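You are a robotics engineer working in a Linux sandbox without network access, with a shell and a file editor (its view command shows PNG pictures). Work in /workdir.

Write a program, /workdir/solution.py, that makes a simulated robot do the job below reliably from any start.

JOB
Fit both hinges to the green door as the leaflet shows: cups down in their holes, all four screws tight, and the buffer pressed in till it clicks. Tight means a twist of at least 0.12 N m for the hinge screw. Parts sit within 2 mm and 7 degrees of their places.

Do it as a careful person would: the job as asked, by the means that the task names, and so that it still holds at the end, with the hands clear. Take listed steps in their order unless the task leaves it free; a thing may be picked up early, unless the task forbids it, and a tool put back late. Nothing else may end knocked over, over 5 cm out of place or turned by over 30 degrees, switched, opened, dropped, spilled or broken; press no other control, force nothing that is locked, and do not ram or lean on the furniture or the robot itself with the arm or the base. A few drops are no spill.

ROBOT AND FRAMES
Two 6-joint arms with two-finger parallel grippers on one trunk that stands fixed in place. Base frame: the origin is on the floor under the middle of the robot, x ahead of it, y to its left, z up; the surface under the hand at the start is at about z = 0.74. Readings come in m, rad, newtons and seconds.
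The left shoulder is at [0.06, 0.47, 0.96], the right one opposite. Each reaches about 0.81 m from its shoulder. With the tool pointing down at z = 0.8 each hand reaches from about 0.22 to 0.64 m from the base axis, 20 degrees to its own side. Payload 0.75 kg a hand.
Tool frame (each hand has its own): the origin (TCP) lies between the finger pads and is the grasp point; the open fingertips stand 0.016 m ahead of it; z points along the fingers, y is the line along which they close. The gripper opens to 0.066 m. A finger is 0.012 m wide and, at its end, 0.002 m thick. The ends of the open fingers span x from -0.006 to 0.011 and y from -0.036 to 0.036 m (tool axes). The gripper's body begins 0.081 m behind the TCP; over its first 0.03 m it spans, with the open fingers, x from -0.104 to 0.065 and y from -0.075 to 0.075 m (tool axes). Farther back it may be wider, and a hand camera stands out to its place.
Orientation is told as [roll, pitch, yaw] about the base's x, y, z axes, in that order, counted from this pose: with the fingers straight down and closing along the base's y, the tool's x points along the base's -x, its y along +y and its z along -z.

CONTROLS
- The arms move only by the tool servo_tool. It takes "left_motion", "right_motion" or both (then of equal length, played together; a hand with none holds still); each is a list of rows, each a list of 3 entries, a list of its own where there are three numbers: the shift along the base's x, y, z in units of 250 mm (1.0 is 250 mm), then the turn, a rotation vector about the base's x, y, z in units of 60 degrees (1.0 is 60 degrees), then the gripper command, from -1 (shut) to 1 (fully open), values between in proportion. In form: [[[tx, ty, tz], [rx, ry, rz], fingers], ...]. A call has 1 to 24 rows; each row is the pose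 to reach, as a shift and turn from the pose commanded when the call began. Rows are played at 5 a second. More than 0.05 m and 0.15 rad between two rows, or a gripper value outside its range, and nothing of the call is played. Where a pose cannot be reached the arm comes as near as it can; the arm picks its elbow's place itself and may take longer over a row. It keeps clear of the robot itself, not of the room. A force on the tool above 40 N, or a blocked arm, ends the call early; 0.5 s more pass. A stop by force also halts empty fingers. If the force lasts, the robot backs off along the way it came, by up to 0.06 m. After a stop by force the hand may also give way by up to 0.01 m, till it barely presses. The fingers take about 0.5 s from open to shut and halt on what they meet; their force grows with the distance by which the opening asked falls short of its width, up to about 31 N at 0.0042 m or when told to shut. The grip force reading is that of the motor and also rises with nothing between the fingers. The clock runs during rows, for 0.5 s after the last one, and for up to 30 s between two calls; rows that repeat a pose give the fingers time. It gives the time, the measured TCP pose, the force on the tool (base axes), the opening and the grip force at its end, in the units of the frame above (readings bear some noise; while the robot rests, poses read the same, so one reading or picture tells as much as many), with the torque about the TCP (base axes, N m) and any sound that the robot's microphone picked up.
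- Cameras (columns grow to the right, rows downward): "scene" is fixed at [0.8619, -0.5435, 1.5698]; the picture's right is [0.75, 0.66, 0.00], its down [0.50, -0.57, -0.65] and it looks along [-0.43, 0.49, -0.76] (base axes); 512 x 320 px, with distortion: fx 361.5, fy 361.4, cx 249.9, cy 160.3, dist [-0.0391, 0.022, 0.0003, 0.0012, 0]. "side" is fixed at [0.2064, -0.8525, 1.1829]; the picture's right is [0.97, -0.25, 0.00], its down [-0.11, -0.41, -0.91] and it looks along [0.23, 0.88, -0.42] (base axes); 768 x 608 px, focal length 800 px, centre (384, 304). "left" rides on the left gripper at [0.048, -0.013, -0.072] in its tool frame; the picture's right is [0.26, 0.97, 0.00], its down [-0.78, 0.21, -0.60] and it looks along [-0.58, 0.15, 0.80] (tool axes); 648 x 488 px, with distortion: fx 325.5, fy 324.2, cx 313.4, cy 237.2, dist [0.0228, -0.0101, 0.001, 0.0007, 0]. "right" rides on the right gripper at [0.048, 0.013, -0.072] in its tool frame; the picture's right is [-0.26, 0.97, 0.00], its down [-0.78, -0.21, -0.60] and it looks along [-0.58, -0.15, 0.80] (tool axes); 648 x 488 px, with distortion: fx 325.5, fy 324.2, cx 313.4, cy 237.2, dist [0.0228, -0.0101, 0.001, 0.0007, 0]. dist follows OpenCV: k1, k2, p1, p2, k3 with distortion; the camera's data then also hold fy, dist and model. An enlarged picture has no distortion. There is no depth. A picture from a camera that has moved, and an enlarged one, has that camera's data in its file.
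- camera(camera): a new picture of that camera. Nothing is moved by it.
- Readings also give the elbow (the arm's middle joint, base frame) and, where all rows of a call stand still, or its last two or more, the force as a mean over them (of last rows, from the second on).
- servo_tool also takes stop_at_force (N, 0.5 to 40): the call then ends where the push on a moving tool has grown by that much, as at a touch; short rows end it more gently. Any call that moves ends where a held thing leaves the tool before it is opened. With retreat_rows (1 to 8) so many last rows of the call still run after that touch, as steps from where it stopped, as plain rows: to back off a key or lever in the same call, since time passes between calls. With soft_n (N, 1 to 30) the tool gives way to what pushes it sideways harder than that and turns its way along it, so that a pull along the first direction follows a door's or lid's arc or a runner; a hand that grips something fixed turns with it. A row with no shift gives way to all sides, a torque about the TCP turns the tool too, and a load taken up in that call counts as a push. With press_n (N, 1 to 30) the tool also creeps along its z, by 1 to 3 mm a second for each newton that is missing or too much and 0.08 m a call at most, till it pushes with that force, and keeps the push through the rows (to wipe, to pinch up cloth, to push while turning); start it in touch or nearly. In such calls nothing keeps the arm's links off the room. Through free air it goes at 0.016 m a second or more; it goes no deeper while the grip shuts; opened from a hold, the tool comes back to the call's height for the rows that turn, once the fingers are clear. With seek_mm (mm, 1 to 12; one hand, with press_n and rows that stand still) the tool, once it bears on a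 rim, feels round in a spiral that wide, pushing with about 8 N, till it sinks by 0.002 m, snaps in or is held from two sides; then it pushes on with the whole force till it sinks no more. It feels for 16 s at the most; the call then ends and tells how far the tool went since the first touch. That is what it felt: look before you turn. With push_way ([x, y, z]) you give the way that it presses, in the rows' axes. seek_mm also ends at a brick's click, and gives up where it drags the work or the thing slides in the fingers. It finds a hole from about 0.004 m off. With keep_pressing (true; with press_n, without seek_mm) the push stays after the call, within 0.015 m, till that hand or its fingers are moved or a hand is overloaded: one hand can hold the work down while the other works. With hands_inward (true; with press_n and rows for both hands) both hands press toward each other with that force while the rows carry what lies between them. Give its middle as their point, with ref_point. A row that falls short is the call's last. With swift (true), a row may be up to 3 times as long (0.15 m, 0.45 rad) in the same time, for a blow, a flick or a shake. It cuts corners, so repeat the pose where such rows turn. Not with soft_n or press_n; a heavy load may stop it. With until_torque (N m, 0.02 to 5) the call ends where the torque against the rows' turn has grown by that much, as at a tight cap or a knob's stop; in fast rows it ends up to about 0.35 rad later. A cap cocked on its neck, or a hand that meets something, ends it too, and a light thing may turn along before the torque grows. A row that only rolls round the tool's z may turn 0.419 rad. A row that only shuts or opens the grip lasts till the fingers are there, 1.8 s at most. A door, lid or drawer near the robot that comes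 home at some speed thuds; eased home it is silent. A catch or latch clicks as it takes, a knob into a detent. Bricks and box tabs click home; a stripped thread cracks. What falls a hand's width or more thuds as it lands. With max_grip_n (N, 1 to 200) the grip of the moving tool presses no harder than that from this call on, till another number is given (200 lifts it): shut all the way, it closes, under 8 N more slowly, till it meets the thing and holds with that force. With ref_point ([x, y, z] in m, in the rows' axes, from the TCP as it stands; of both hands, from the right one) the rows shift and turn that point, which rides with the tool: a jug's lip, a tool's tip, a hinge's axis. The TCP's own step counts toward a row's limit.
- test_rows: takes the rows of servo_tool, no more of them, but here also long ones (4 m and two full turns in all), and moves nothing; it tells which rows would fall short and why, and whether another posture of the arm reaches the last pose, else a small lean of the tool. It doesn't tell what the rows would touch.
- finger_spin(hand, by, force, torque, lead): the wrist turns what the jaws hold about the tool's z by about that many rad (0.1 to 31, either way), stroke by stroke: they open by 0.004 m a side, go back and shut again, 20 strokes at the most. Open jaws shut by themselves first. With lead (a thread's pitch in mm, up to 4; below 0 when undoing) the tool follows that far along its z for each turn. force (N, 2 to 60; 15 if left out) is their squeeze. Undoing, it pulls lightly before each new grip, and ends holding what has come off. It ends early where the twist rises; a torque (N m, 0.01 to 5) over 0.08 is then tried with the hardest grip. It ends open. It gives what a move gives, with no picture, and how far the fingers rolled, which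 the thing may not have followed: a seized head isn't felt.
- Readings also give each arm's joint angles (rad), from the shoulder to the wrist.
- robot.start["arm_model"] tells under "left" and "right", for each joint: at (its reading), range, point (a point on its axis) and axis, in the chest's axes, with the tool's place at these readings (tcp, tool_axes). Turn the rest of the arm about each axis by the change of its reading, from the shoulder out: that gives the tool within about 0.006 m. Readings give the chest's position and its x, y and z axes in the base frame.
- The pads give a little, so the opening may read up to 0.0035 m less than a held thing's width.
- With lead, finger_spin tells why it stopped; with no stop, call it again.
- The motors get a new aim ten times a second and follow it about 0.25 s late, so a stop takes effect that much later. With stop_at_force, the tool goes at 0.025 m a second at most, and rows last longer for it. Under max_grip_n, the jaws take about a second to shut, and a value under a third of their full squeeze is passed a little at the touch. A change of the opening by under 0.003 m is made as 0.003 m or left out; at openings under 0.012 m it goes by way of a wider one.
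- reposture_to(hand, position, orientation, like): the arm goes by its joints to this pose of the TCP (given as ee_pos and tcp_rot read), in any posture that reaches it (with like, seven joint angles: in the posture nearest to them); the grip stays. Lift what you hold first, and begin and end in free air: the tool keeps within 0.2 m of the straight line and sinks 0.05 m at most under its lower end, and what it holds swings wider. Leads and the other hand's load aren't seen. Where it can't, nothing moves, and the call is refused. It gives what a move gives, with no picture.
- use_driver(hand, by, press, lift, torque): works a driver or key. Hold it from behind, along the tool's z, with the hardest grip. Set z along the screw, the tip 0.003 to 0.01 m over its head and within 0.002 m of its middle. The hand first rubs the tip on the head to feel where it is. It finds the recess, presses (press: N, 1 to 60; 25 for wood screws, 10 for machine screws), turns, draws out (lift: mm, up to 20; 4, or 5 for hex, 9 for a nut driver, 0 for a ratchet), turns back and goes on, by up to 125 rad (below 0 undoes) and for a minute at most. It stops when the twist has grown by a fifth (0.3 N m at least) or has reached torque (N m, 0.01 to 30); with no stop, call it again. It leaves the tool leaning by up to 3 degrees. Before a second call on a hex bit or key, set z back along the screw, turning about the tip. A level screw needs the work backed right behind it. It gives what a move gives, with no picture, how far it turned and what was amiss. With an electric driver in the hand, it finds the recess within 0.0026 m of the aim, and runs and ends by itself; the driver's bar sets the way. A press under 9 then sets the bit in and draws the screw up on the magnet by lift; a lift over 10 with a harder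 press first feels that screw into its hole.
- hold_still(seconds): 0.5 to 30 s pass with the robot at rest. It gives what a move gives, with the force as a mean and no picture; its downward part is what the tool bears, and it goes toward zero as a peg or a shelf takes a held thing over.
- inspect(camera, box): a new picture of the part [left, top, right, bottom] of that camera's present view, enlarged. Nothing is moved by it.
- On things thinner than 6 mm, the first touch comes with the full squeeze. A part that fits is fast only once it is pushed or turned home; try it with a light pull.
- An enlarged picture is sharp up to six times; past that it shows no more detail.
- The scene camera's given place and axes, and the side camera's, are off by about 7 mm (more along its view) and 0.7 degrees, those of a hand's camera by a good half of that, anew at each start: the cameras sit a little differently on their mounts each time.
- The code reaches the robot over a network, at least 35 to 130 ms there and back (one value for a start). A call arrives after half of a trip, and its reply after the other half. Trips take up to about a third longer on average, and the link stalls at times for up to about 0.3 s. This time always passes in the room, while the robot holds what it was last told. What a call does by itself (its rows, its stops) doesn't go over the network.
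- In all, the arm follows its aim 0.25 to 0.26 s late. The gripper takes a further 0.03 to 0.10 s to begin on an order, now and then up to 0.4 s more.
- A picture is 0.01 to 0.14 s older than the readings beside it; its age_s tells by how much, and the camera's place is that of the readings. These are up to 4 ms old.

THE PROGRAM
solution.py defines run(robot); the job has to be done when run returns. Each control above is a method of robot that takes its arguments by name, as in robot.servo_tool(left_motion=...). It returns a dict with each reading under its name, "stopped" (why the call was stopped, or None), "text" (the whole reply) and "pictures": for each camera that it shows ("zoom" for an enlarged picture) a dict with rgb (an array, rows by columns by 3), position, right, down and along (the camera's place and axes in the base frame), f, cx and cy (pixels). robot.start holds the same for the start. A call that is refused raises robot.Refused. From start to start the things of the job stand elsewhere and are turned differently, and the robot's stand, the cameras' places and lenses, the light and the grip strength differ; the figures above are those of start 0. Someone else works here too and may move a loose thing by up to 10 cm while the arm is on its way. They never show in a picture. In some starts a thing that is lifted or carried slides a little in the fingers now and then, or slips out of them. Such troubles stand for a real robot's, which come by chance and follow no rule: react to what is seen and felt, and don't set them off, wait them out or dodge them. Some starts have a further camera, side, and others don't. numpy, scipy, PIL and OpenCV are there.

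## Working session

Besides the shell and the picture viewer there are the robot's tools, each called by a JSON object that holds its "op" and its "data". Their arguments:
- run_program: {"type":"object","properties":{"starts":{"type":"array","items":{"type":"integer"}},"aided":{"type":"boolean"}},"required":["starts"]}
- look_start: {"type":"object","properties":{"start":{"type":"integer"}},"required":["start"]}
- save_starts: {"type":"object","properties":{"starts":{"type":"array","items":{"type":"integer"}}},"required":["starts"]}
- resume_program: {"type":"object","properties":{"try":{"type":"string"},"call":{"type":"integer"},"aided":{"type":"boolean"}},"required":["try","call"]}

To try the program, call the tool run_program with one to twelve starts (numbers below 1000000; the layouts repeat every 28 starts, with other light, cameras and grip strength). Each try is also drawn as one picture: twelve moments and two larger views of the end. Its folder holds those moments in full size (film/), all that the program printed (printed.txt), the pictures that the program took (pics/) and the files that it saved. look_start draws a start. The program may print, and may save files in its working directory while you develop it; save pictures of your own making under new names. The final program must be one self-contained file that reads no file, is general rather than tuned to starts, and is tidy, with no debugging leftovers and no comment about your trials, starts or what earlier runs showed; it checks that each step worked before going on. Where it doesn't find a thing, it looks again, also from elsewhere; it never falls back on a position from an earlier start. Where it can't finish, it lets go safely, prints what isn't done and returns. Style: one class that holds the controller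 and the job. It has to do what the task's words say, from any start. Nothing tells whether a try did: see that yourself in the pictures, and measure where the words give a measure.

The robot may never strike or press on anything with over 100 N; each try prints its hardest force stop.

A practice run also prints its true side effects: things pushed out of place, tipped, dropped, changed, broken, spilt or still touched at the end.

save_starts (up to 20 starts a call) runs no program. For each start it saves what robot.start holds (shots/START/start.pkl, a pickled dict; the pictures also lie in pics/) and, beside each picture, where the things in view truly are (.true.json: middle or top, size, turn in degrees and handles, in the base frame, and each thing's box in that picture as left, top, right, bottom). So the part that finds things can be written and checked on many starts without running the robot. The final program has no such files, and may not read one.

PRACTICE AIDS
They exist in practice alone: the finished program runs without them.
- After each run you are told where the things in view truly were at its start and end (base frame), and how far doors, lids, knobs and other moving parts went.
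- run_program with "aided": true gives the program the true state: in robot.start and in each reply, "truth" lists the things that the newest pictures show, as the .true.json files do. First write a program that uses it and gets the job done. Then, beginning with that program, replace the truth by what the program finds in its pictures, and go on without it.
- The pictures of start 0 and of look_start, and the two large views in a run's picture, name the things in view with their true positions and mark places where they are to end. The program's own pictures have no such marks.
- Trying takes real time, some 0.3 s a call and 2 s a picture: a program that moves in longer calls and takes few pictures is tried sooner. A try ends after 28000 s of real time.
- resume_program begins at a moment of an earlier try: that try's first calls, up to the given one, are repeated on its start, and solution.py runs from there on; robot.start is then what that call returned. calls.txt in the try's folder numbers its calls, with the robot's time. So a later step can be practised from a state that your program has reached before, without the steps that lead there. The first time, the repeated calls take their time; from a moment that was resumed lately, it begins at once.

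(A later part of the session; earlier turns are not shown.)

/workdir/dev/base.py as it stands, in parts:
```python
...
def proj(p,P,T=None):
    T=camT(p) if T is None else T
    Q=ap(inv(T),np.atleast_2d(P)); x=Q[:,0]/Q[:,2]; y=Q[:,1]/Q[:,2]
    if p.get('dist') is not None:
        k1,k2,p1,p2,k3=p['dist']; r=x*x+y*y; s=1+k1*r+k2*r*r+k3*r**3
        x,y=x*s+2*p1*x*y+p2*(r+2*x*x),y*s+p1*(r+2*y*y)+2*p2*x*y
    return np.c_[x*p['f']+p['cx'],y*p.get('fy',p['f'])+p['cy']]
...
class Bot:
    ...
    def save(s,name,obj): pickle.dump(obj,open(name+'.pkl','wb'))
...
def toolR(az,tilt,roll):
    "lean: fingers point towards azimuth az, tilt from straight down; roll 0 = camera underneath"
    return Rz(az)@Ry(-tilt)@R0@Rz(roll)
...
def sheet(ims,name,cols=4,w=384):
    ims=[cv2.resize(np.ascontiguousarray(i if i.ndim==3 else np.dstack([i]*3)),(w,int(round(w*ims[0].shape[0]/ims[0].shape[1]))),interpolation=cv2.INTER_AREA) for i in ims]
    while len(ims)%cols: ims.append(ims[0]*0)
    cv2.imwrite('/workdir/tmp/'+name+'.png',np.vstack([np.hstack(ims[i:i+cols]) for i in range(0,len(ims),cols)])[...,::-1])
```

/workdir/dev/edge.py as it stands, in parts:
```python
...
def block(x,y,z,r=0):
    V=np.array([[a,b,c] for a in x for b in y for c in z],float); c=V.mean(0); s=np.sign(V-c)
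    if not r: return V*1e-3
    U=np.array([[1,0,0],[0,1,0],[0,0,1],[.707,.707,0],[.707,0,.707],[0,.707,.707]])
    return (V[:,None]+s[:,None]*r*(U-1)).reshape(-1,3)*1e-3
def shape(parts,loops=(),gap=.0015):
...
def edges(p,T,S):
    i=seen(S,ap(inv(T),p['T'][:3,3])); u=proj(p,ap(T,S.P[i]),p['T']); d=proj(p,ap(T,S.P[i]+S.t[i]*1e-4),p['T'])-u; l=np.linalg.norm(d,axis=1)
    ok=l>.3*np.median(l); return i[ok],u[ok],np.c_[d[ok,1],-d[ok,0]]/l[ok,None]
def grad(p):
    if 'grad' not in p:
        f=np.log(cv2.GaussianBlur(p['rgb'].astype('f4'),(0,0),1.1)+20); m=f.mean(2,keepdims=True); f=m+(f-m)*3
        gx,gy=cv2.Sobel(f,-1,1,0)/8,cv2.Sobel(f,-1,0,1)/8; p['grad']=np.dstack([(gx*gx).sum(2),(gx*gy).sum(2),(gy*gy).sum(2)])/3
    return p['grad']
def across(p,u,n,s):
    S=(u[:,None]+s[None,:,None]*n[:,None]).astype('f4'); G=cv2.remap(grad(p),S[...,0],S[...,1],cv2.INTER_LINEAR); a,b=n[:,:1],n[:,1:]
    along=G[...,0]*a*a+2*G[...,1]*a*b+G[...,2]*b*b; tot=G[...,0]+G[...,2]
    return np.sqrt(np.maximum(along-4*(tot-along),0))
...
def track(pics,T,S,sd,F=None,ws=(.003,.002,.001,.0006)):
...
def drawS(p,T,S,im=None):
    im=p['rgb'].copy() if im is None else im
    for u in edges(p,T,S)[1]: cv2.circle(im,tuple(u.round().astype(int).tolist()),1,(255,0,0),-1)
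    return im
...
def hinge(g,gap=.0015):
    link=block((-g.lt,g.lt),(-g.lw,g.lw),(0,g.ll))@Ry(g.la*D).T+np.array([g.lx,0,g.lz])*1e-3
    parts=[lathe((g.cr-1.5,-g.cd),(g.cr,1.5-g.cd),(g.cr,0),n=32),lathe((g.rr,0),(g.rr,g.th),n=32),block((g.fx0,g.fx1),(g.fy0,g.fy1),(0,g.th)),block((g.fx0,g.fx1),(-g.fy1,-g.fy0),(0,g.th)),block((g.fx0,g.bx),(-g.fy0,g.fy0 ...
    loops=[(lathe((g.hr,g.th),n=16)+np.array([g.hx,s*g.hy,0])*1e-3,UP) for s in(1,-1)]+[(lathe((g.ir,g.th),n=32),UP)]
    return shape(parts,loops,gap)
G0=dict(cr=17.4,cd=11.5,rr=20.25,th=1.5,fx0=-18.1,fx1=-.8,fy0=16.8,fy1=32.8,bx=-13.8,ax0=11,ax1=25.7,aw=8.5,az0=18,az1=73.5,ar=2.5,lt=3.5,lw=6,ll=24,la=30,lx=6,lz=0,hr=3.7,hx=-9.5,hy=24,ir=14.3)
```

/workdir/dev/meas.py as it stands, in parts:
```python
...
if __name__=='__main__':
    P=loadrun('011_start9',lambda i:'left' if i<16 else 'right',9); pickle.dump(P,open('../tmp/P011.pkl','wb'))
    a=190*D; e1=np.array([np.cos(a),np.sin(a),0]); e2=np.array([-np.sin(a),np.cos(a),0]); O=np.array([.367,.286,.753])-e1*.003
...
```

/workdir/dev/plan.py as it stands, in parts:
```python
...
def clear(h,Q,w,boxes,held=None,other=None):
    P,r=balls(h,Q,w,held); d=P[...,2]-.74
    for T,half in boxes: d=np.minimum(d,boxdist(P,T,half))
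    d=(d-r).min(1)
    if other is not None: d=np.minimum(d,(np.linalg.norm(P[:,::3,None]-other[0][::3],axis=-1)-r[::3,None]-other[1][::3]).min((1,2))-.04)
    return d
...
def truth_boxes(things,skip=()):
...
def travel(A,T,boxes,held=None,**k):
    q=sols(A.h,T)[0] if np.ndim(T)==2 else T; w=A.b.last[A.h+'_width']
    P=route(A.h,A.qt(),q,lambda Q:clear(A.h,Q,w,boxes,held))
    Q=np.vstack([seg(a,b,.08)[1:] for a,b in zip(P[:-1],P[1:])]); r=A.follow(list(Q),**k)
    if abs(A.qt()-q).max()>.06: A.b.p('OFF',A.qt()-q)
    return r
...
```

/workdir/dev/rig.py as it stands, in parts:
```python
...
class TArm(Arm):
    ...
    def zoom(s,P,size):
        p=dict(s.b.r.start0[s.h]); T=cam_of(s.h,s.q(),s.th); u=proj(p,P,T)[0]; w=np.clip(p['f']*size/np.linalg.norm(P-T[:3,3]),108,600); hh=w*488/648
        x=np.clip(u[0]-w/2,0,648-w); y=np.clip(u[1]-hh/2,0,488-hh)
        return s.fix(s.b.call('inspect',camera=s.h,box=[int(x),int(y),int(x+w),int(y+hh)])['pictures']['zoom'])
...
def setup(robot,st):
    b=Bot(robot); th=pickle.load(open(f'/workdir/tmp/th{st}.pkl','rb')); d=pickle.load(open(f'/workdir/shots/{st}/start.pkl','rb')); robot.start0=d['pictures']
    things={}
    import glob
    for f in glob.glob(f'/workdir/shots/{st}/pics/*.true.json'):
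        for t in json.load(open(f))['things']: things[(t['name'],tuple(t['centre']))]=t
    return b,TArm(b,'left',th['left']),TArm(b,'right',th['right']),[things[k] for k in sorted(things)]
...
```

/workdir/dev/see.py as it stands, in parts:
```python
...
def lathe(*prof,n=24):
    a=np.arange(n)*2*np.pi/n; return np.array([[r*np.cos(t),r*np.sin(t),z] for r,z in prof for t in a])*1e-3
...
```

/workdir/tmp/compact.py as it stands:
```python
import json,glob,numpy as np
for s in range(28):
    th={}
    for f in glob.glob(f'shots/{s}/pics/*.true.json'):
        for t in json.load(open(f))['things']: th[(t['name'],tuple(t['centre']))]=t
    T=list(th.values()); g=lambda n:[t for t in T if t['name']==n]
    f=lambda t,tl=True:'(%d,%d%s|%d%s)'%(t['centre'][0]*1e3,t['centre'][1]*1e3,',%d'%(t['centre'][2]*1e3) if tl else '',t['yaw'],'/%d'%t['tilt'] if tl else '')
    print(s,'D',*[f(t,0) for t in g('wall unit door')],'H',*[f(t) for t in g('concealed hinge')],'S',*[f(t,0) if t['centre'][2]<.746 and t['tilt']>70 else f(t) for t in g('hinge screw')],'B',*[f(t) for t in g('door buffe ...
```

```bash
cd /workdir/dev; cat >> edge.py <<'E'
def shrink(p,k):
    if k>.9: return p
    q={a:p[a] for a in('T','dist') if a in p}; q.update(rgb=cv2.resize(p['rgb'],None,fx=k,fy=k,interpolation=cv2.INTER_AREA),f=p['f']*k,fy=p.get('fy',p['f'])*k,cx=(p['cx']+.5)*k-.5,cy=(p['cy']+.5)*k-.5); return q
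def sweep(p,Ts,S,reach,res=.0007,keep=4):
    "shift each pose on its level by up to reach, best first"
    c=ap(Ts[0],S.mid); k=p['f']/np.linalg.norm(c-p['T'][:3,3]); q=shrink(p,1/(k*res)); k*=q['f']/p['f']; w=int(reach*k)+1; G=grad(q); tot=G[...,0]+G[...,2]; M=[]
    for a in np.arange(8)*np.pi/8:
        al=G[...,0]*np.cos(a)**2+G[...,1]*np.sin(2*a)+G[...,2]*np.sin(a)**2; m=np.minimum(np.sqrt(np.maximum(al-3*(tot-al),0))/.04,1).astype('f4')
        m=cv2.dilate(m,np.ones((2,2))); M.append(np.pad(m-.7*cv2.blur(m,(15,15)),w))
    H,W=tot.shape; out=[]
    for T in Ts:
        i,u,n=edges(q,T,S); j=np.linspace(0,len(u)-1,160).astype(int); u=u[j].round().astype(int); o=np.round(np.arctan2(n[j,1],n[j,0])*8/np.pi).astype(int)%8; acc=np.zeros((2*w+1,2*w+1),'f4')
        for (x,y),b in zip(u,o):
            if 0<=x<W and 0<=y<H: acc+=M[b][y:y+2*w+1,x:x+2*w+1]
        _,v,_,at=cv2.minMaxLoc(acc); c=ap(T,S.mid); X=T.copy(); X[:3,3]+=onz(q,proj(q,c,q['T'])+np.array(at)-w,c[2],q['T'])[0]-c; out.append((v/160,X))
    return sorted(out,key=lambda o:-o[0])[:keep]
E
cat > fith.py <<'E'
from edge import *
P=pickle.load(open('../tmp/P011.pkl','rb'))[:14]; g=dict(G0); S=hinge(NS(**g))
Ts=[]
for i,p in enumerate(P):
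    c,a=((.367,.286),190*D) if i<11 else ((.511,.436),247*D)
    t=time.time(); H=sweep(p,[T_(Rz(a),np.r_[c,.7515]-Rz(a)[:,0]*.003) for a in np.arange(0,360,8)*D],S,.02)
    T,s=track([p],H[0][1],S,[.01,.01,.05,.003,.003,.001]); Ts.append(T); print(i,np.array([h[0] for h in H]),T[:3,3]*1e3,lg(T[:3,:3])/D,round(s,2),round(time.time()-t,2))
keys=list(g)
def cost(g):
    S=hinge(NS(**g)); tot=0
    for p,T in zip(P,Ts):
        i,u,n=edges(p,T,S); tot+=np.minimum(across(p,u,n,np.array([-.7,0,.7])),.08).mean()
    return tot
for rnd,st in enumerate((1,.6,.3,.2)):
    best=cost(g)
    for k in keys:
        for sg in(1,-1):
            while True:
                h=dict(g); h[k]+=sg*st*(3 if k=='la' else 1); c=cost(h)
                if c>best: best,g=c,h
                else: break
    S=hinge(NS(**g)); r=[track([p],T,S,[.01,.01,.05,.003,.003,.002]) for p,T in zip(P,Ts)]; Ts=[x[0] for x in r]; print(best,np.array([x[1] for x in r]))
print({k:round(v,1) for k,v in g.items()}); print(np.array([T[2,3] for T in Ts])*1e3)
pickle.dump((Ts,g),open('../tmp/Ts.pkl','wb'))
sheet([drawS(P[i],Ts[i],S) for i in(1,2,4,5,7,8)],'a',3,600)
E
time python3 fith.py
```

```text
0 [0.44 0.34 0.27 0.25] [367.98 286.75 751.68] [   0.33   -0.3  -170.33] 0.78 0.21
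1 [0.46 0.43 0.35 0.29] [368.25 283.92 752.26] [   0.06   -0.2  -170.07] 0.59 0.19
2 [0.25 0.22 0.2  0.19] [386.36 310.87 750.77] [   0.29    0.43 -173.08] 0.27 0.18
3 [0.22 0.21 0.2  0.18] [368.02 315.58 751.64] [   0.46   -0.16 -173.77] 0.19 0.18
4 [0.43 0.36 0.31 0.27] [370.18 285.68 752.28] [   1.08    0.06 -169.84] 0.68 0.18
5 [0.4  0.37 0.3  0.28] [368.9  283.38 752.14] [   0.62   -0.49 -169.88] 0.5 0.19
6 [0.43 0.36 0.29 0.27] [368.32 284.98 751.94] [   0.26    0.36 -170.26] 0.78 0.18
7 [0.44 0.36 0.29 0.26] [366.3  284.49 752.08] [  -0.37   -0.16 -170.29] 0.63 0.19
8 [0.48 0.39 0.3  0.27] [366.86 284.49 751.96] [  -0.28   -0.49 -170.2 ] 0.76 0.19
9 [0.41 0.35 0.28 0.25] [367.3  284.79 751.92] [   0.4     0.34 -170.15] 0.77 0.17
10 [0.47 0.36 0.32 0.28] [368.51 285.03 752.21] [   0.52   -0.21 -170.34] 0.74 0.19
11 [0.45 0.33 0.31 0.27] [508.47 441.02 752.03] [   0.14    0.24 -112.11] 0.72 0.19
12 [0.36 0.33 0.31 0.31] [513.23 442.51 752.57] [   0.84    0.56 -112.39] 0.4 0.19
13 [0.2  0.19 0.18 0.17] [525.69 480.92 751.28] [  -0.02   -0.06 -126.  ] 0.18 0.17
0.6320650418439396 [0.83 0.66 0.35 0.26 0.74 0.63 0.82 0.65 0.78 0.78 0.78 0.73 0.64 0.18]
0.6635684148491676 [0.84 0.74 0.34 0.29 0.75 0.68 0.81 0.67 0.78 0.8  0.76 0.73 0.69 0.19]Traceback (most recent call last):
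  File "/workdir/dev/fith.py", line 19, in <module>
    h=dict(g); h[k]+=sg*st*(3 if k=='la' else 1); c=cost(h)
                                                    ~~~~^^^
  File "/workdir/dev/fith.py", line 10, in cost
    S=hinge(NS(**g)); tot=0
  File "/workdir/dev/edge.py", line 67, in hinge
    return shape(parts,loops,gap)
  File "/workdir/dev/edge.py", line 15, in shape
    H=ConvexHull(V); E=H.equations; planes.append(np.unique(E.round(6),axis=0))
  File "scipy/spatial/_qhull.pyx", line 2492, in scipy.spatial._qhull.ConvexHull.__init__
  File "scipy/spatial/_qhull.pyx", line 356, in scipy.spatial._qhull._Qhull.__init__
scipy.spatial._qhull.QhullError: QH6154 Qhull precision error: Initial simplex is flat (facet 1 is coplanar with the interior point)

While executing:  | qhull i Qt
Options selected for Qhull 2020.2.r 2020/08/31:
  run-id 58942074  incidence  Qtriangulate  _pre-merge  _zero-centrum
  _max-width 0.021  Error-roundoff 2.9e-17  _one-merge 2e-16
  _near-inside 1e-15  Visible-distance 5.8e-17  U-max-coplanar 5.8e-17
  Width-outside 1.2e-16  _wide-facet 3.5e-16  _maxoutside 2.3e-16

The input to qhull appears to be less than 3 dimensional, or a
computation has overflowed.

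Qhull could not construct a clearly convex simplex from points:
- p4(v4): 0.009 -0.006 -2.3e-20
- p2(v3): 0.009 0.006 2.3e-20
- p1(v2): 0.019 -0.006 0.021
- p0(v1): 0.009 -0.006 2.3e-20

The center point is coplanar with a facet, or a vertex is coplanar
with a neighboring facet.  The maximum round off error for
computing distances is 2.9e-17.  The center point, facets and distances
to the center point are as follows:

center point  0.01139   -0.003 0.005228

facet p2 p1 p0 distance= 4.3e-19
facet p4 p1 p0 distance= -0.003
facet p4 p2 p0 distance= -0.0024
facet p4 p2 p1 distance= -4.3e-19

These points either have a maximum or minimum x-coordinate, or
they maximize the determinant for k coordinates.  Trial points
are first selected from points that maximize a coordinate.

The min and max coordinates for each dimension are:
  0:     0.009   0.01857  difference= 0.009574
  1:    -0.006     0.006  difference= 0.012
  2:  -2.311e-20   0.02091  difference= 0.02091

If the input should be full dimensional, you have several options that
may determine an initial simplex:
  - use 'QJ'  to joggle the input and make it full dimensional
  - use 'QbB' to scale the points to the unit cube
  - use 'QR0' to randomly rotate the input for different maximum points
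  - use 'Qs'  to search all points for the initial simplex
  - use 'En'  to specify a maximum roundoff error less than 2.9e-17.
  - trace execution with 'T3' to see the determinant for each point.

If the input is lower dimensional:
  - use 'QJ' to joggle the input and make it full dimensional
  - use 'Qbk:0Bk:0' to delete coordinate k from the input.  You should
    pick the coordinate with the least range.  The hull will have the
    correct topology.
  - determine the flat containing the points, rotate the points
    into a coordinate plane, and delete the other coordinates.
  - add one or more points to make the input full dimensional.


real	0m13.016s
user	0m13.003s
sys	0m0.136s
```

```bash
cd /workdir/dev; sed -i "s/^keys=list(g)/keys=[k for k in g if k not in('lt','ll','lz','hx','hy')]; P=[p for i,p in enumerate(P) if i not in(2,3,13)]; Ts=[p for i,p in enumerate(Ts) if i not in(2,3,13)]/; s/for i in(1,2,4,5,7,8)/for i in(1,2,3,5,6,10)/; s/; print(i,np.array.*$//" fith.py; time python3 fith.py
```

```text
0.5783678074339093 [0.85 0.63 0.72 0.63 0.8  0.67 0.78 0.79 0.78 0.71 0.62]
0.6065985461481039 [0.84 0.68 0.73 0.65 0.81 0.66 0.8  0.79 0.77 0.71 0.65]
0.61302528929949 [0.86 0.7  0.73 0.66 0.8  0.75 0.79 0.81 0.79 0.72 0.67]
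0.6168905828628595 [0.86 0.74 0.74 0.65 0.84 0.72 0.79 0.83 0.79 0.71 0.7 ]
{'cr': 17.1, 'cd': 11.5, 'rr': 20.2, 'th': 1.5, 'fx0': -18.1, 'fx1': -0.8, 'fy0': 17.0, 'fy1': 32.8, 'bx': -13.8, 'ax0': 11, 'ax1': 25.7, 'aw': 8.5, 'az0': 16.1, 'az1': 74.0, 'ar': 2.2, 'lt': 3.5, 'lw': 6.8, 'll': 24, 'la': 20.4, 'lx': 6, 'lz': 0, 'hr': 3.5, 'hx': -9.5, 'hy': 24, 'ir': 14.3}
[752.07 752.32 752.39 752.72 752.37 752.68 752.46 752.23 752.35 753.03 754.26]
real	0m12.528s
user	0m12.620s
sys	0m0.104s
```

View /workdir/tmp/a.png

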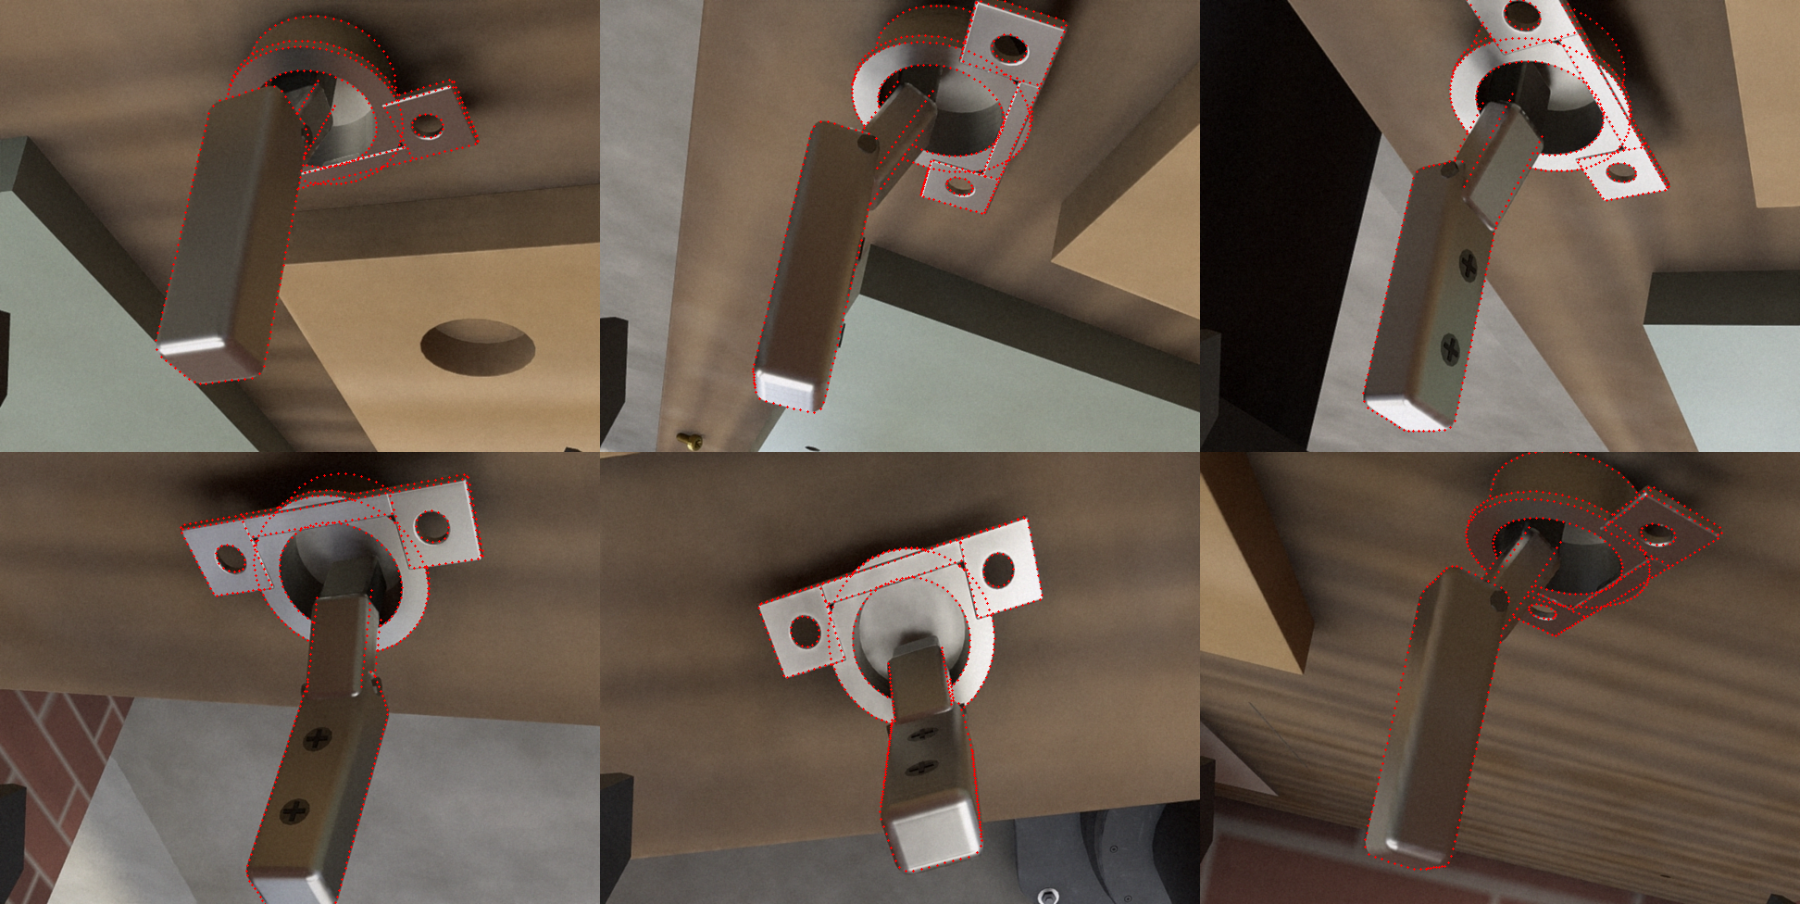

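```bash
cd /workdir
cd dev; cat > exp.py <<'E'
from edge import *
def run(robot):
    b,L,R,th=setup(robot,9); boxes=truth_boxes(th); P=[]
    def view(A,c,d,az,tilt,size):
        C=[]
        for ro in np.arange(0,6.2,.3):
            Rc=toolR(az*D,tilt*D,ro); C.append(T_(Rc,np.array(c)-Rc[:,2]*d)@inv(TC[A.h]))
        S=[q for T in C for q in ik(A.h,T,.1) if abs(q[4])>.3 and q[2]>.35]
        S=[q for q in S if clear(A.h,q,.066,boxes)[0]>.025]
        if not S: b.p('none',c,az,tilt); return
        q=min(S,key=lambda q:abs(q-A.qt()).sum()); q0=A.qt(); travel(A,q,boxes); b.p(q0,q,(A.qt()-q)*1e3); P.append(A.zoom(np.array(c),size))
    for az,tilt in((10,75),(50,70),(-25,70),(10,40),(30,15),(80,60)): view(R,[.675,-.316,.88],.24,az,tilt,.24)
    for az,tilt in((0,5),(80,50),(-10,50),(170,40)): view(R,[.421,-.222,.748],.14,az,tilt,.04)
    for az,tilt in((0,5),(20,35)): view(R,[.5,-.3,.748],.42,az,tilt,.9)
    for az,tilt in((0,5),(-20,35),(50,50)): view(L,[.5,.35,.748],.42,az,tilt,.9)
    b.save('P',P); sheet([p['rgb'] for p in P],'a',5,380)
E
```

```text
(no output)
```

{"op": "run_program", "data": {"starts": [9], "aided": true}}

```text
start 9: the program ran to its end; ended at 63 s after 26 calls; force stops 0; side effects: none; picture: runs/031_start9/film.png
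truly, at the start (base frame, m): concealed hinge middle [0.367, 0.286, 0.783], turned 100.0 degrees; concealed hinge middle [0.511, 0.436, 0.783], turned 157.0 degrees; hinge screw middle [0.469, -0.432, 0.744], turned 95.0 degrees; hinge screw middle [0.402, -0.437, 0.744], turned -177.0 degrees; hinge screw middle [0.335, -0.115, 0.744], turned 168.0 degrees; hinge screw middle [0.513, -0.386, 0.744], turned -54.0 degrees; door buffer middle [0.421, -0.222, 0.748], turned 171.0 degrees; screw block middle [0.445, -0.3, 0.749], turned -90.0 degrees; electric cross screwdriver middle [0.675, -0.316, 0.899], turned -84.0 degrees; way bar (green end pushed in: it drives in; red: o middle [0.67, -0.316, 0.848], slid to 0.005 (shut -0.005, open 0.005); wall unit door middle [0.505, 0.0, 0.749], turned -90.0 degrees; cross screwdriver middle [0.684, -0.399, 0.841], turned -84.0 degrees; electric cross screwdriver shaft middle [0.676, -0.316, 0.795], turned to -0.0 degrees (shut 0.0, open 360.0); tool block middle [0.68, -0.358, 0.775], turned -84.0 degrees
truly, at the end (base frame, m): concealed hinge middle [0.367, 0.286, 0.783], turned 100.0 degrees; concealed hinge middle [0.511, 0.436, 0.783], turned 157.0 degrees; hinge screw middle [0.469, -0.432, 0.744], turned 95.0 degrees; hinge screw middle [0.402, -0.437, 0.744], turned -177.0 degrees; hinge screw middle [0.335, -0.115, 0.744], turned 168.0 degrees; hinge screw middle [0.513, -0.386, 0.744], turned -54.0 degrees; door buffer middle [0.421, -0.222, 0.748], turned 171.0 degrees; screw block middle [0.445, -0.3, 0.749], turned -90.0 degrees; wall unit door middle [0.505, 0.0, 0.749], turned -90.0 degrees; hinge block middle [0.515, 0.31, 0.749], turned -90.0 degrees; electric cross screwdriver middle [0.675,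 -0.316, 0.899], turned -84.0 degrees; way bar (green end pushed in: it drives in; red: o middle [0.67, -0.316, 0.848], slid to 0.005 (shut -0.005, open 0.005); cross screwdriver middle [0.684, -0.399, 0.841], turned -84.0 degrees; electric cross screwdriver shaft middle [0.676, -0.316, 0.795], turned to -0.0 degrees (shut 0.0, open 360.0); tool block middle [0.68, -0.358, 0.775], turned -84.0 degrees
truly, parts that move: way bar (green end pushed in: it drives in; red: o slides from -5 (shut) to 5 (open) mm: 5 at the start, 5 to 5 on the way, 5 at the end; electric cross screwdriver shaft turns from 0 (shut) to 360 (open) degrees: -0 at the start, -0 to -0 on the way, -0 at the end
```

```bash
cd /workdir; d=$(ls -d runs/* | tail -1); echo $d; cat $d/log.txt; ls -la tmp/a.png
```

```text
runs/031_start9
[0.51 0.03 1.54 0.03 1.59 0.47] [ 0.32  0.2   1.98 -0.41  0.34  0.19] [ 3.27 -9.45 -1.22 -0.75 -3.05  0.24]
[ 0.32  0.19  1.97 -0.41  0.33  0.19] [ 0.03  0.27  2.09 -0.41 -0.36 -1.49] [ 4.07 -7.86 -6.64  9.15  3.92 -3.22]
[ 0.03  0.26  2.08 -0.4  -0.36 -1.49] [ 0.54  0.32  1.76  2.47 -0.52 -1.59] [ -5.17 -10.45  10.86   3.98   2.51   1.86]
[ 0.53  0.31  1.77  2.47 -0.51 -1.59] [ 0.14  0.21  2.04  2.39  0.49 -0.  ] [  3.51  19.57  -8.24   9.34   2.38 -14.82]
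[ 0.14  0.23  2.03  2.4   0.5  -0.02] [ 0.3   0.35  1.43  2.71 -0.57  0.53] [ -4.64 -11.44  11.94  -8.36   6.59   5.07]
[ 0.3   0.34  1.44  2.7  -0.56  0.53] [-0.27  0.69  1.48  1.73  1.15  1.51] [  2.28 -15.05   3.69   3.3   -5.89 -13.83]
[-0.26  0.68  1.49  1.73  1.14  1.5 ] [0.37 0.64 1.66 0.63 1.11 0.55] [ -6.65 -12.19  -7.47   5.03   0.7    0.24]
none [0.421, -0.222, 0.748] 80 50
none [0.421, -0.222, 0.748] -10 50
none [0.421, -0.222, 0.748] 170 40
[0.36 0.63 1.65 0.64 1.12 0.55] [0.14 0.08 1.55 0.63 1.27 1.47] [  0.43   8.29  13.45   4.39   1.07 -13.94]
[0.15 0.09 1.56 0.63 1.28 1.46] [-0.05 -0.32  2.18  0.66  1.32  0.12] [ 4.02  4.22  5.77 -2.33 -8.02  1.59]
[1.06 0.55 0.84 0.08 1.79 1.08] [0.1  0.49 0.91 0.49 2.09 0.66] [  5.17  17.83  -0.34 -10.77  -3.05   0.09]
[0.1  0.51 0.91 0.48 2.08 0.66] [-0.07 -0.27  2.05  0.38  1.46 -0.19] [11.22 13.46 -2.64 -5.25 -6.49 10.81]
[-0.06 -0.26  2.05  0.38  1.45 -0.18] [ 0.95  0.37  1.43 -0.2   1.54  1.42] [-5.24 -3.83  4.6   6.48 -1.85 -5.8 ]
-rw-r--r-- 1 agent agent 1895889 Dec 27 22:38 tmp/a.png
```

View /workdir/tmp/a.png

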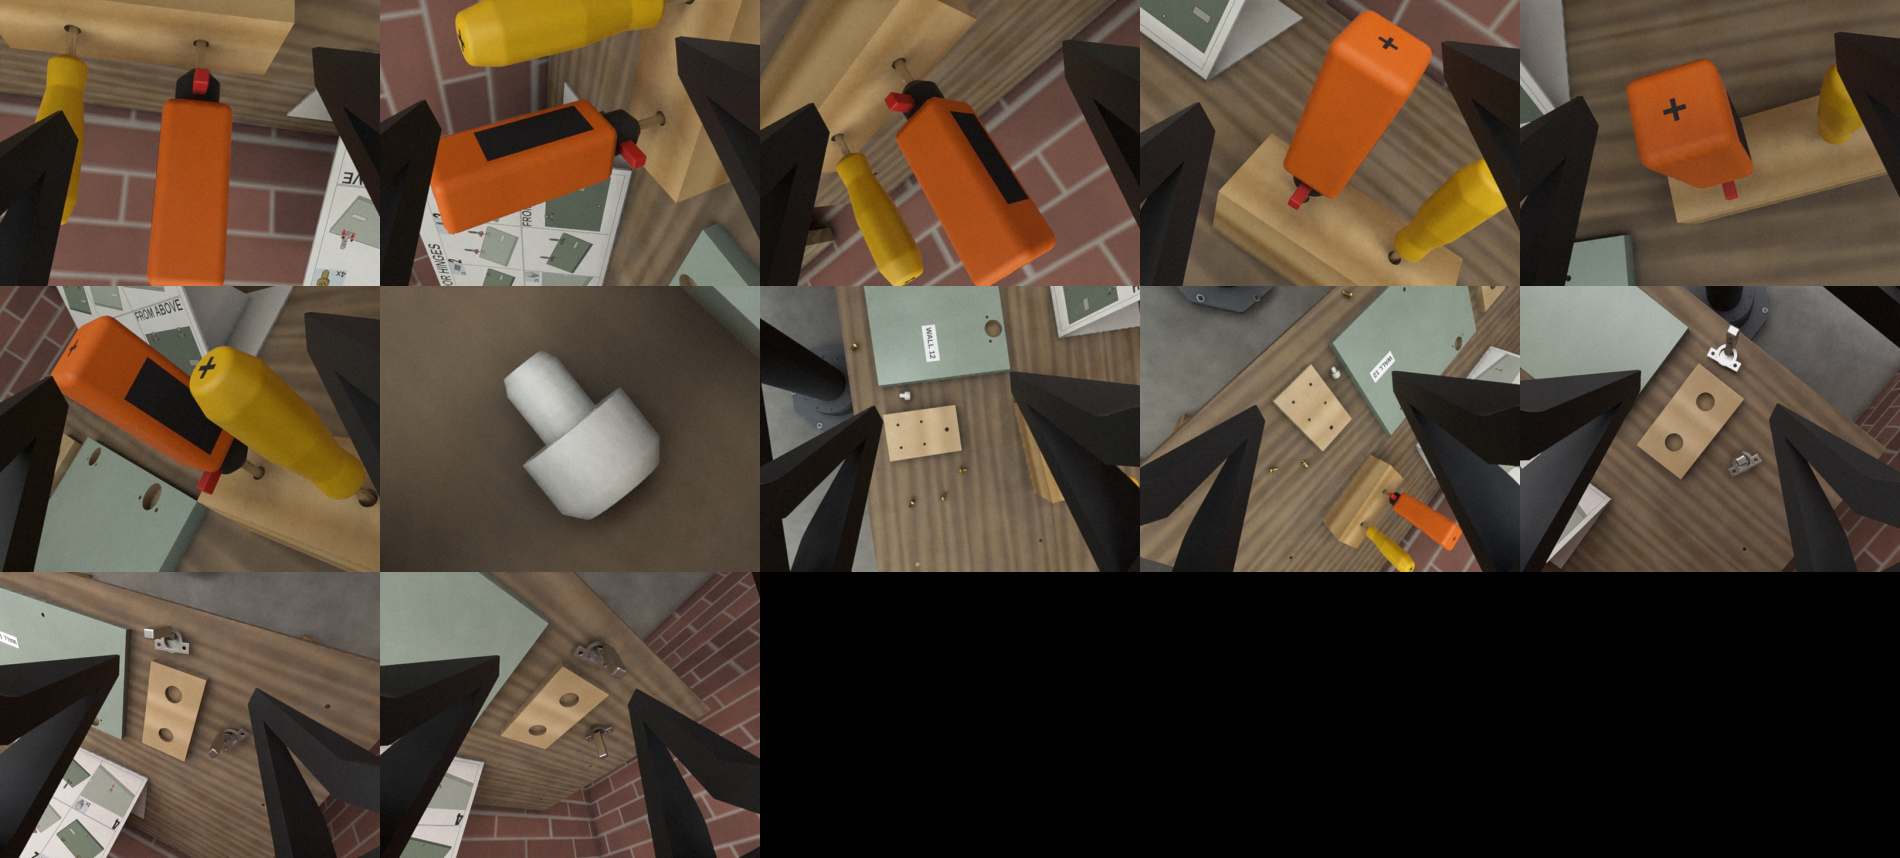

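```bash
cd /workdir/dev; cat > fitd.py <<'E'
from edge import *
P=pickle.load(open('../runs/031_start9/P.pkl','rb'))
def driver(g):
    parts=[block((-g.bx,g.bx),(-g.by,g.by),(g.z0,g.z1),g.r),lathe((g.n0,g.nz0),(g.n1,g.nz1),(g.n1,g.z0)),lathe((1,0),(g.sr,6),(g.sr,g.nz0),n=12),block((-g.wx,g.wx-10),(-g.wy,g.wy),(102-g.wz,102+g.wz))]
    loops=[(np.array([[-g.px,s*g.by,g.p0],[g.px,s*g.by,g.p0],[g.px,s*g.by,g.p1],[-g.px,s*g.by,g.p1]])*1e-3,np.array([0,s,0.])) for s in(1,-1)]
    return shape(parts,loops,.002)
g=dict(bx=21,by=21,z0=111,z1=220,r=6,n0=8,nz0=86,n1=14,nz1=100,sr=3,wx=29,wy=4,wz=4,px=11,p0=120,p1=185)
S=driver(NS(**g)); Q=P[:6]; T0=T_(Rz(6*D),[.6757,-.316,.746])
Ts=[track([p],T0,S,[.01,.01,.05,.004,.004,.002],ws=(.008,.005,.003,.001))[0] for p in Q]
def cost(g):
    S=driver(NS(**g)); tot=0
    for p,T in zip(Q,Ts):
        i,u,n=edges(p,T,S); tot+=(np.minimum(across(p,u,n,np.array([-.7,0,.7])),.06)-.015).sum()
    return tot
for st in(2,1,.5,.3):
    best=cost(g)
    for k in g:
        for d in(st,-st,2*st,-2*st,4*st,-4*st):
            h=dict(g); h[k]+=d
            if h[k]<1: continue
            c=cost(h)
            if c>best: best,g=c,h
    S=driver(NS(**g)); r=[track([p],T,S,[.01,.01,.05,.003,.003,.002]) for p,T in zip(Q,Ts)]; Ts=[x[0] for x in r]; print(best,np.array([x[1] for x in r]))
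print({k:round(v,1) for k,v in g.items()}); print(np.array([T[:3,3] for T in Ts])*1e3)
p=P[6]; B=shape([lathe((3,0),(4,2),(4,10)),lathe((8,10),(8,16),(5.5,20))],gap=.001)
H=sweep(p,[T_(Rz(a)@Ry(90*D),np.array([.421,-.222,.748])-Rz(a)[:,0]*.01) for a in np.arange(0,360,10)*D],B,.01,res=.0003); T,s=track([p],H[0][1],B,[.05,.05,.1,.003,.003,.0003],ws=(.0015,.001,.0005)); print(T,s)
sheet([drawS(Q[i],Ts[i],S) for i in(0,1,2,3,5)]+[drawS(p,T,B)],'a',3,600)
E
time python3 fitd.py
```

```text
178.69030939238826 [0.45 0.55 0.5  0.64 0.74 0.48]
188.91408617494284 [0.44 0.55 0.54 0.6  0.74 0.44]
192.2886605816294 [0.5  0.42 0.51 0.6  0.71 0.29]
194.93431148160323 [0.46 0.45 0.49 0.56 0.69 0.31]
{'bx': 21, 'by': 21, 'z0': 112.3, 'z1': 220.4, 'r': 5.5, 'n0': 7.5, 'nz0': 86, 'n1': 19.7, 'nz1': 101.4, 'sr': 3.2, 'wx': 31.3, 'wy': 3.7, 'wz': 4, 'px': 13.5, 'p0': 125.4, 'p1': 190.5}
[[ 676.14 -314.45  744.63]
 [ 676.36 -312.9   745.7 ]
 [ 674.78 -318.96  744.55]
 [ 673.45 -317.6   743.29]
 [ 673.02 -316.43  744.14]
 [ 677.5  -311.85  745.2 ]]
[[ 0.    0.17  0.99  0.41]
 [-0.    0.99 -0.17 -0.22]
 [-1.   -0.    0.    0.75]
 [ 0.    0.    0.    1.  ]] 0.8404255319148937
real	0m14.688s
user	0m14.756s
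sys	0m0.080s
```

View /workdir/tmp/a.png

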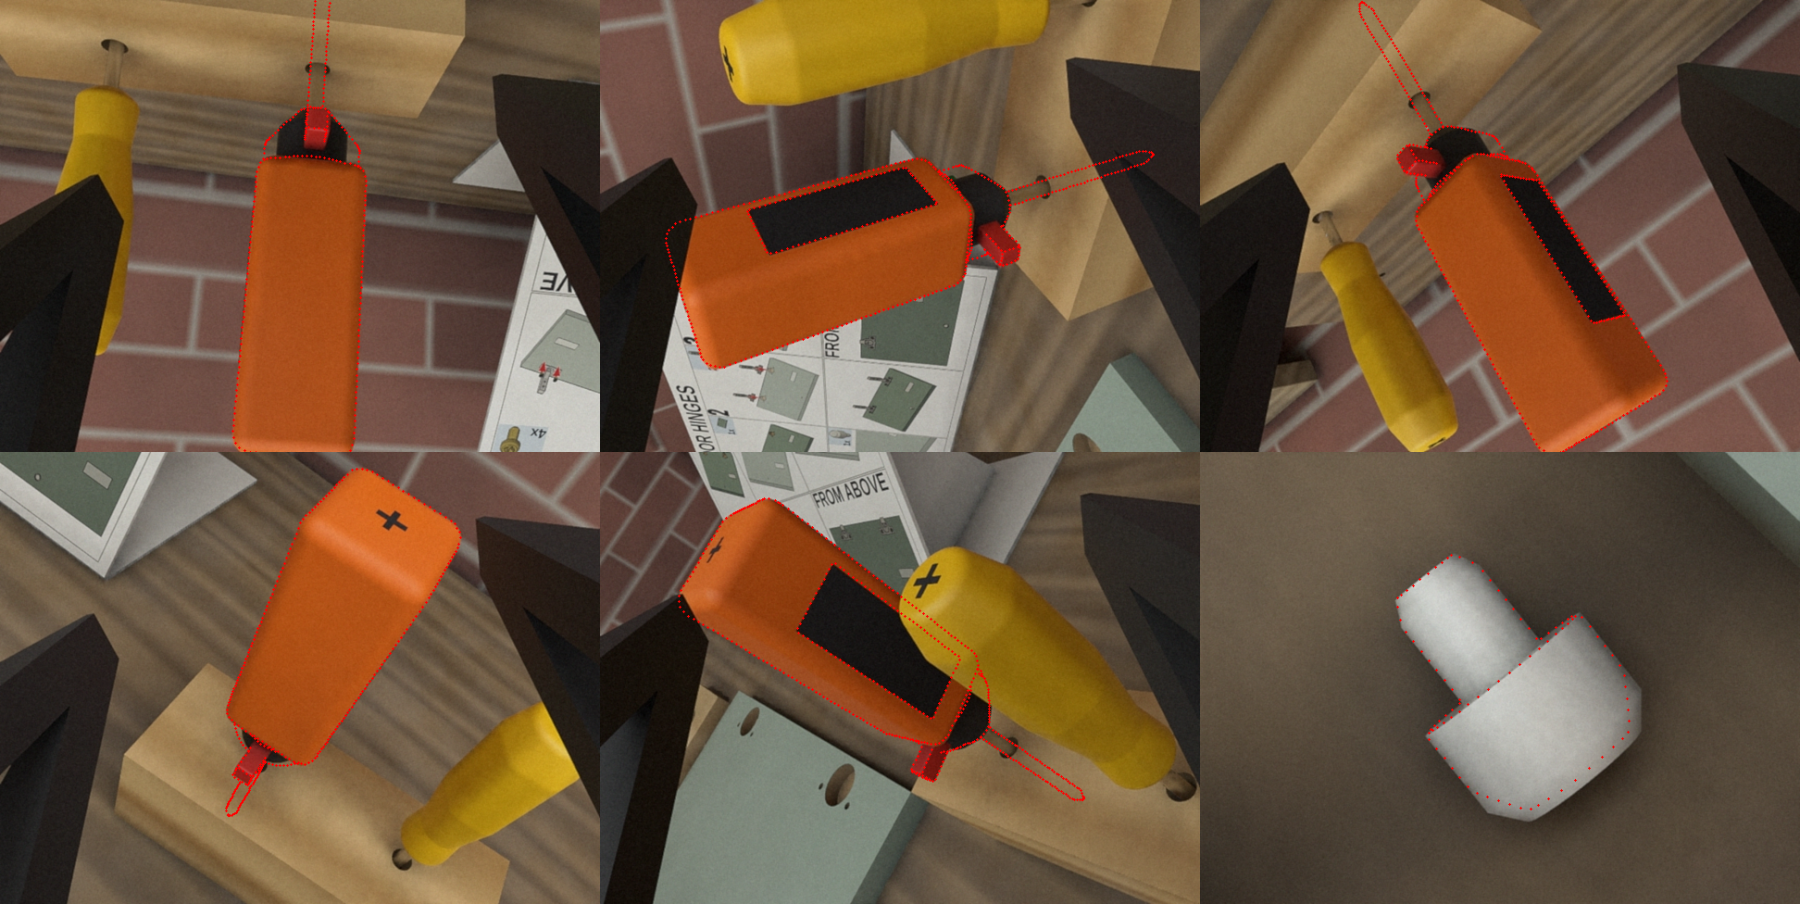

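```bash
cd /workdir
python3 - <<'E'
import json,glob
seen={}
for f in glob.glob('shots/*/pics/*.true.json'):
    for t in json.load(open(f))['things']:
        seen.setdefault(t['name'],set()).add(tuple(t.get('size',())))
for k,v in seen.items(): print(k,v)
E
cd dev; python3 -c "
from base import *
import glob
sheet([cv2.imread(f'../shots/{s}/pics/000_scene.png')[...,::-1] for s in (1,4,6,8,10,12,17,20,25)],'a',3,600)"
```

```text
concealed hinge {(0.066, 0.046, 0.085)}
hinge screw {(0.011, 0.011, 0.017)}
door buffer {(0.016, 0.016, 0.02)}
screw block {(0.09, 0.14, 0.018)}
electric cross screwdriver {(0.042, 0.042, 0.134)}
way bar (green end pushed in: it drives in; red: o {()}
wall unit door {(0.397, 0.26, 0.018)}
cross screwdriver {(0.032, 0.028, 0.19)}
electric cross screwdriver shaft {()}
tool block {(0.19, 0.07, 0.07)}
hinge block {(0.11, 0.2, 0.018)}
```

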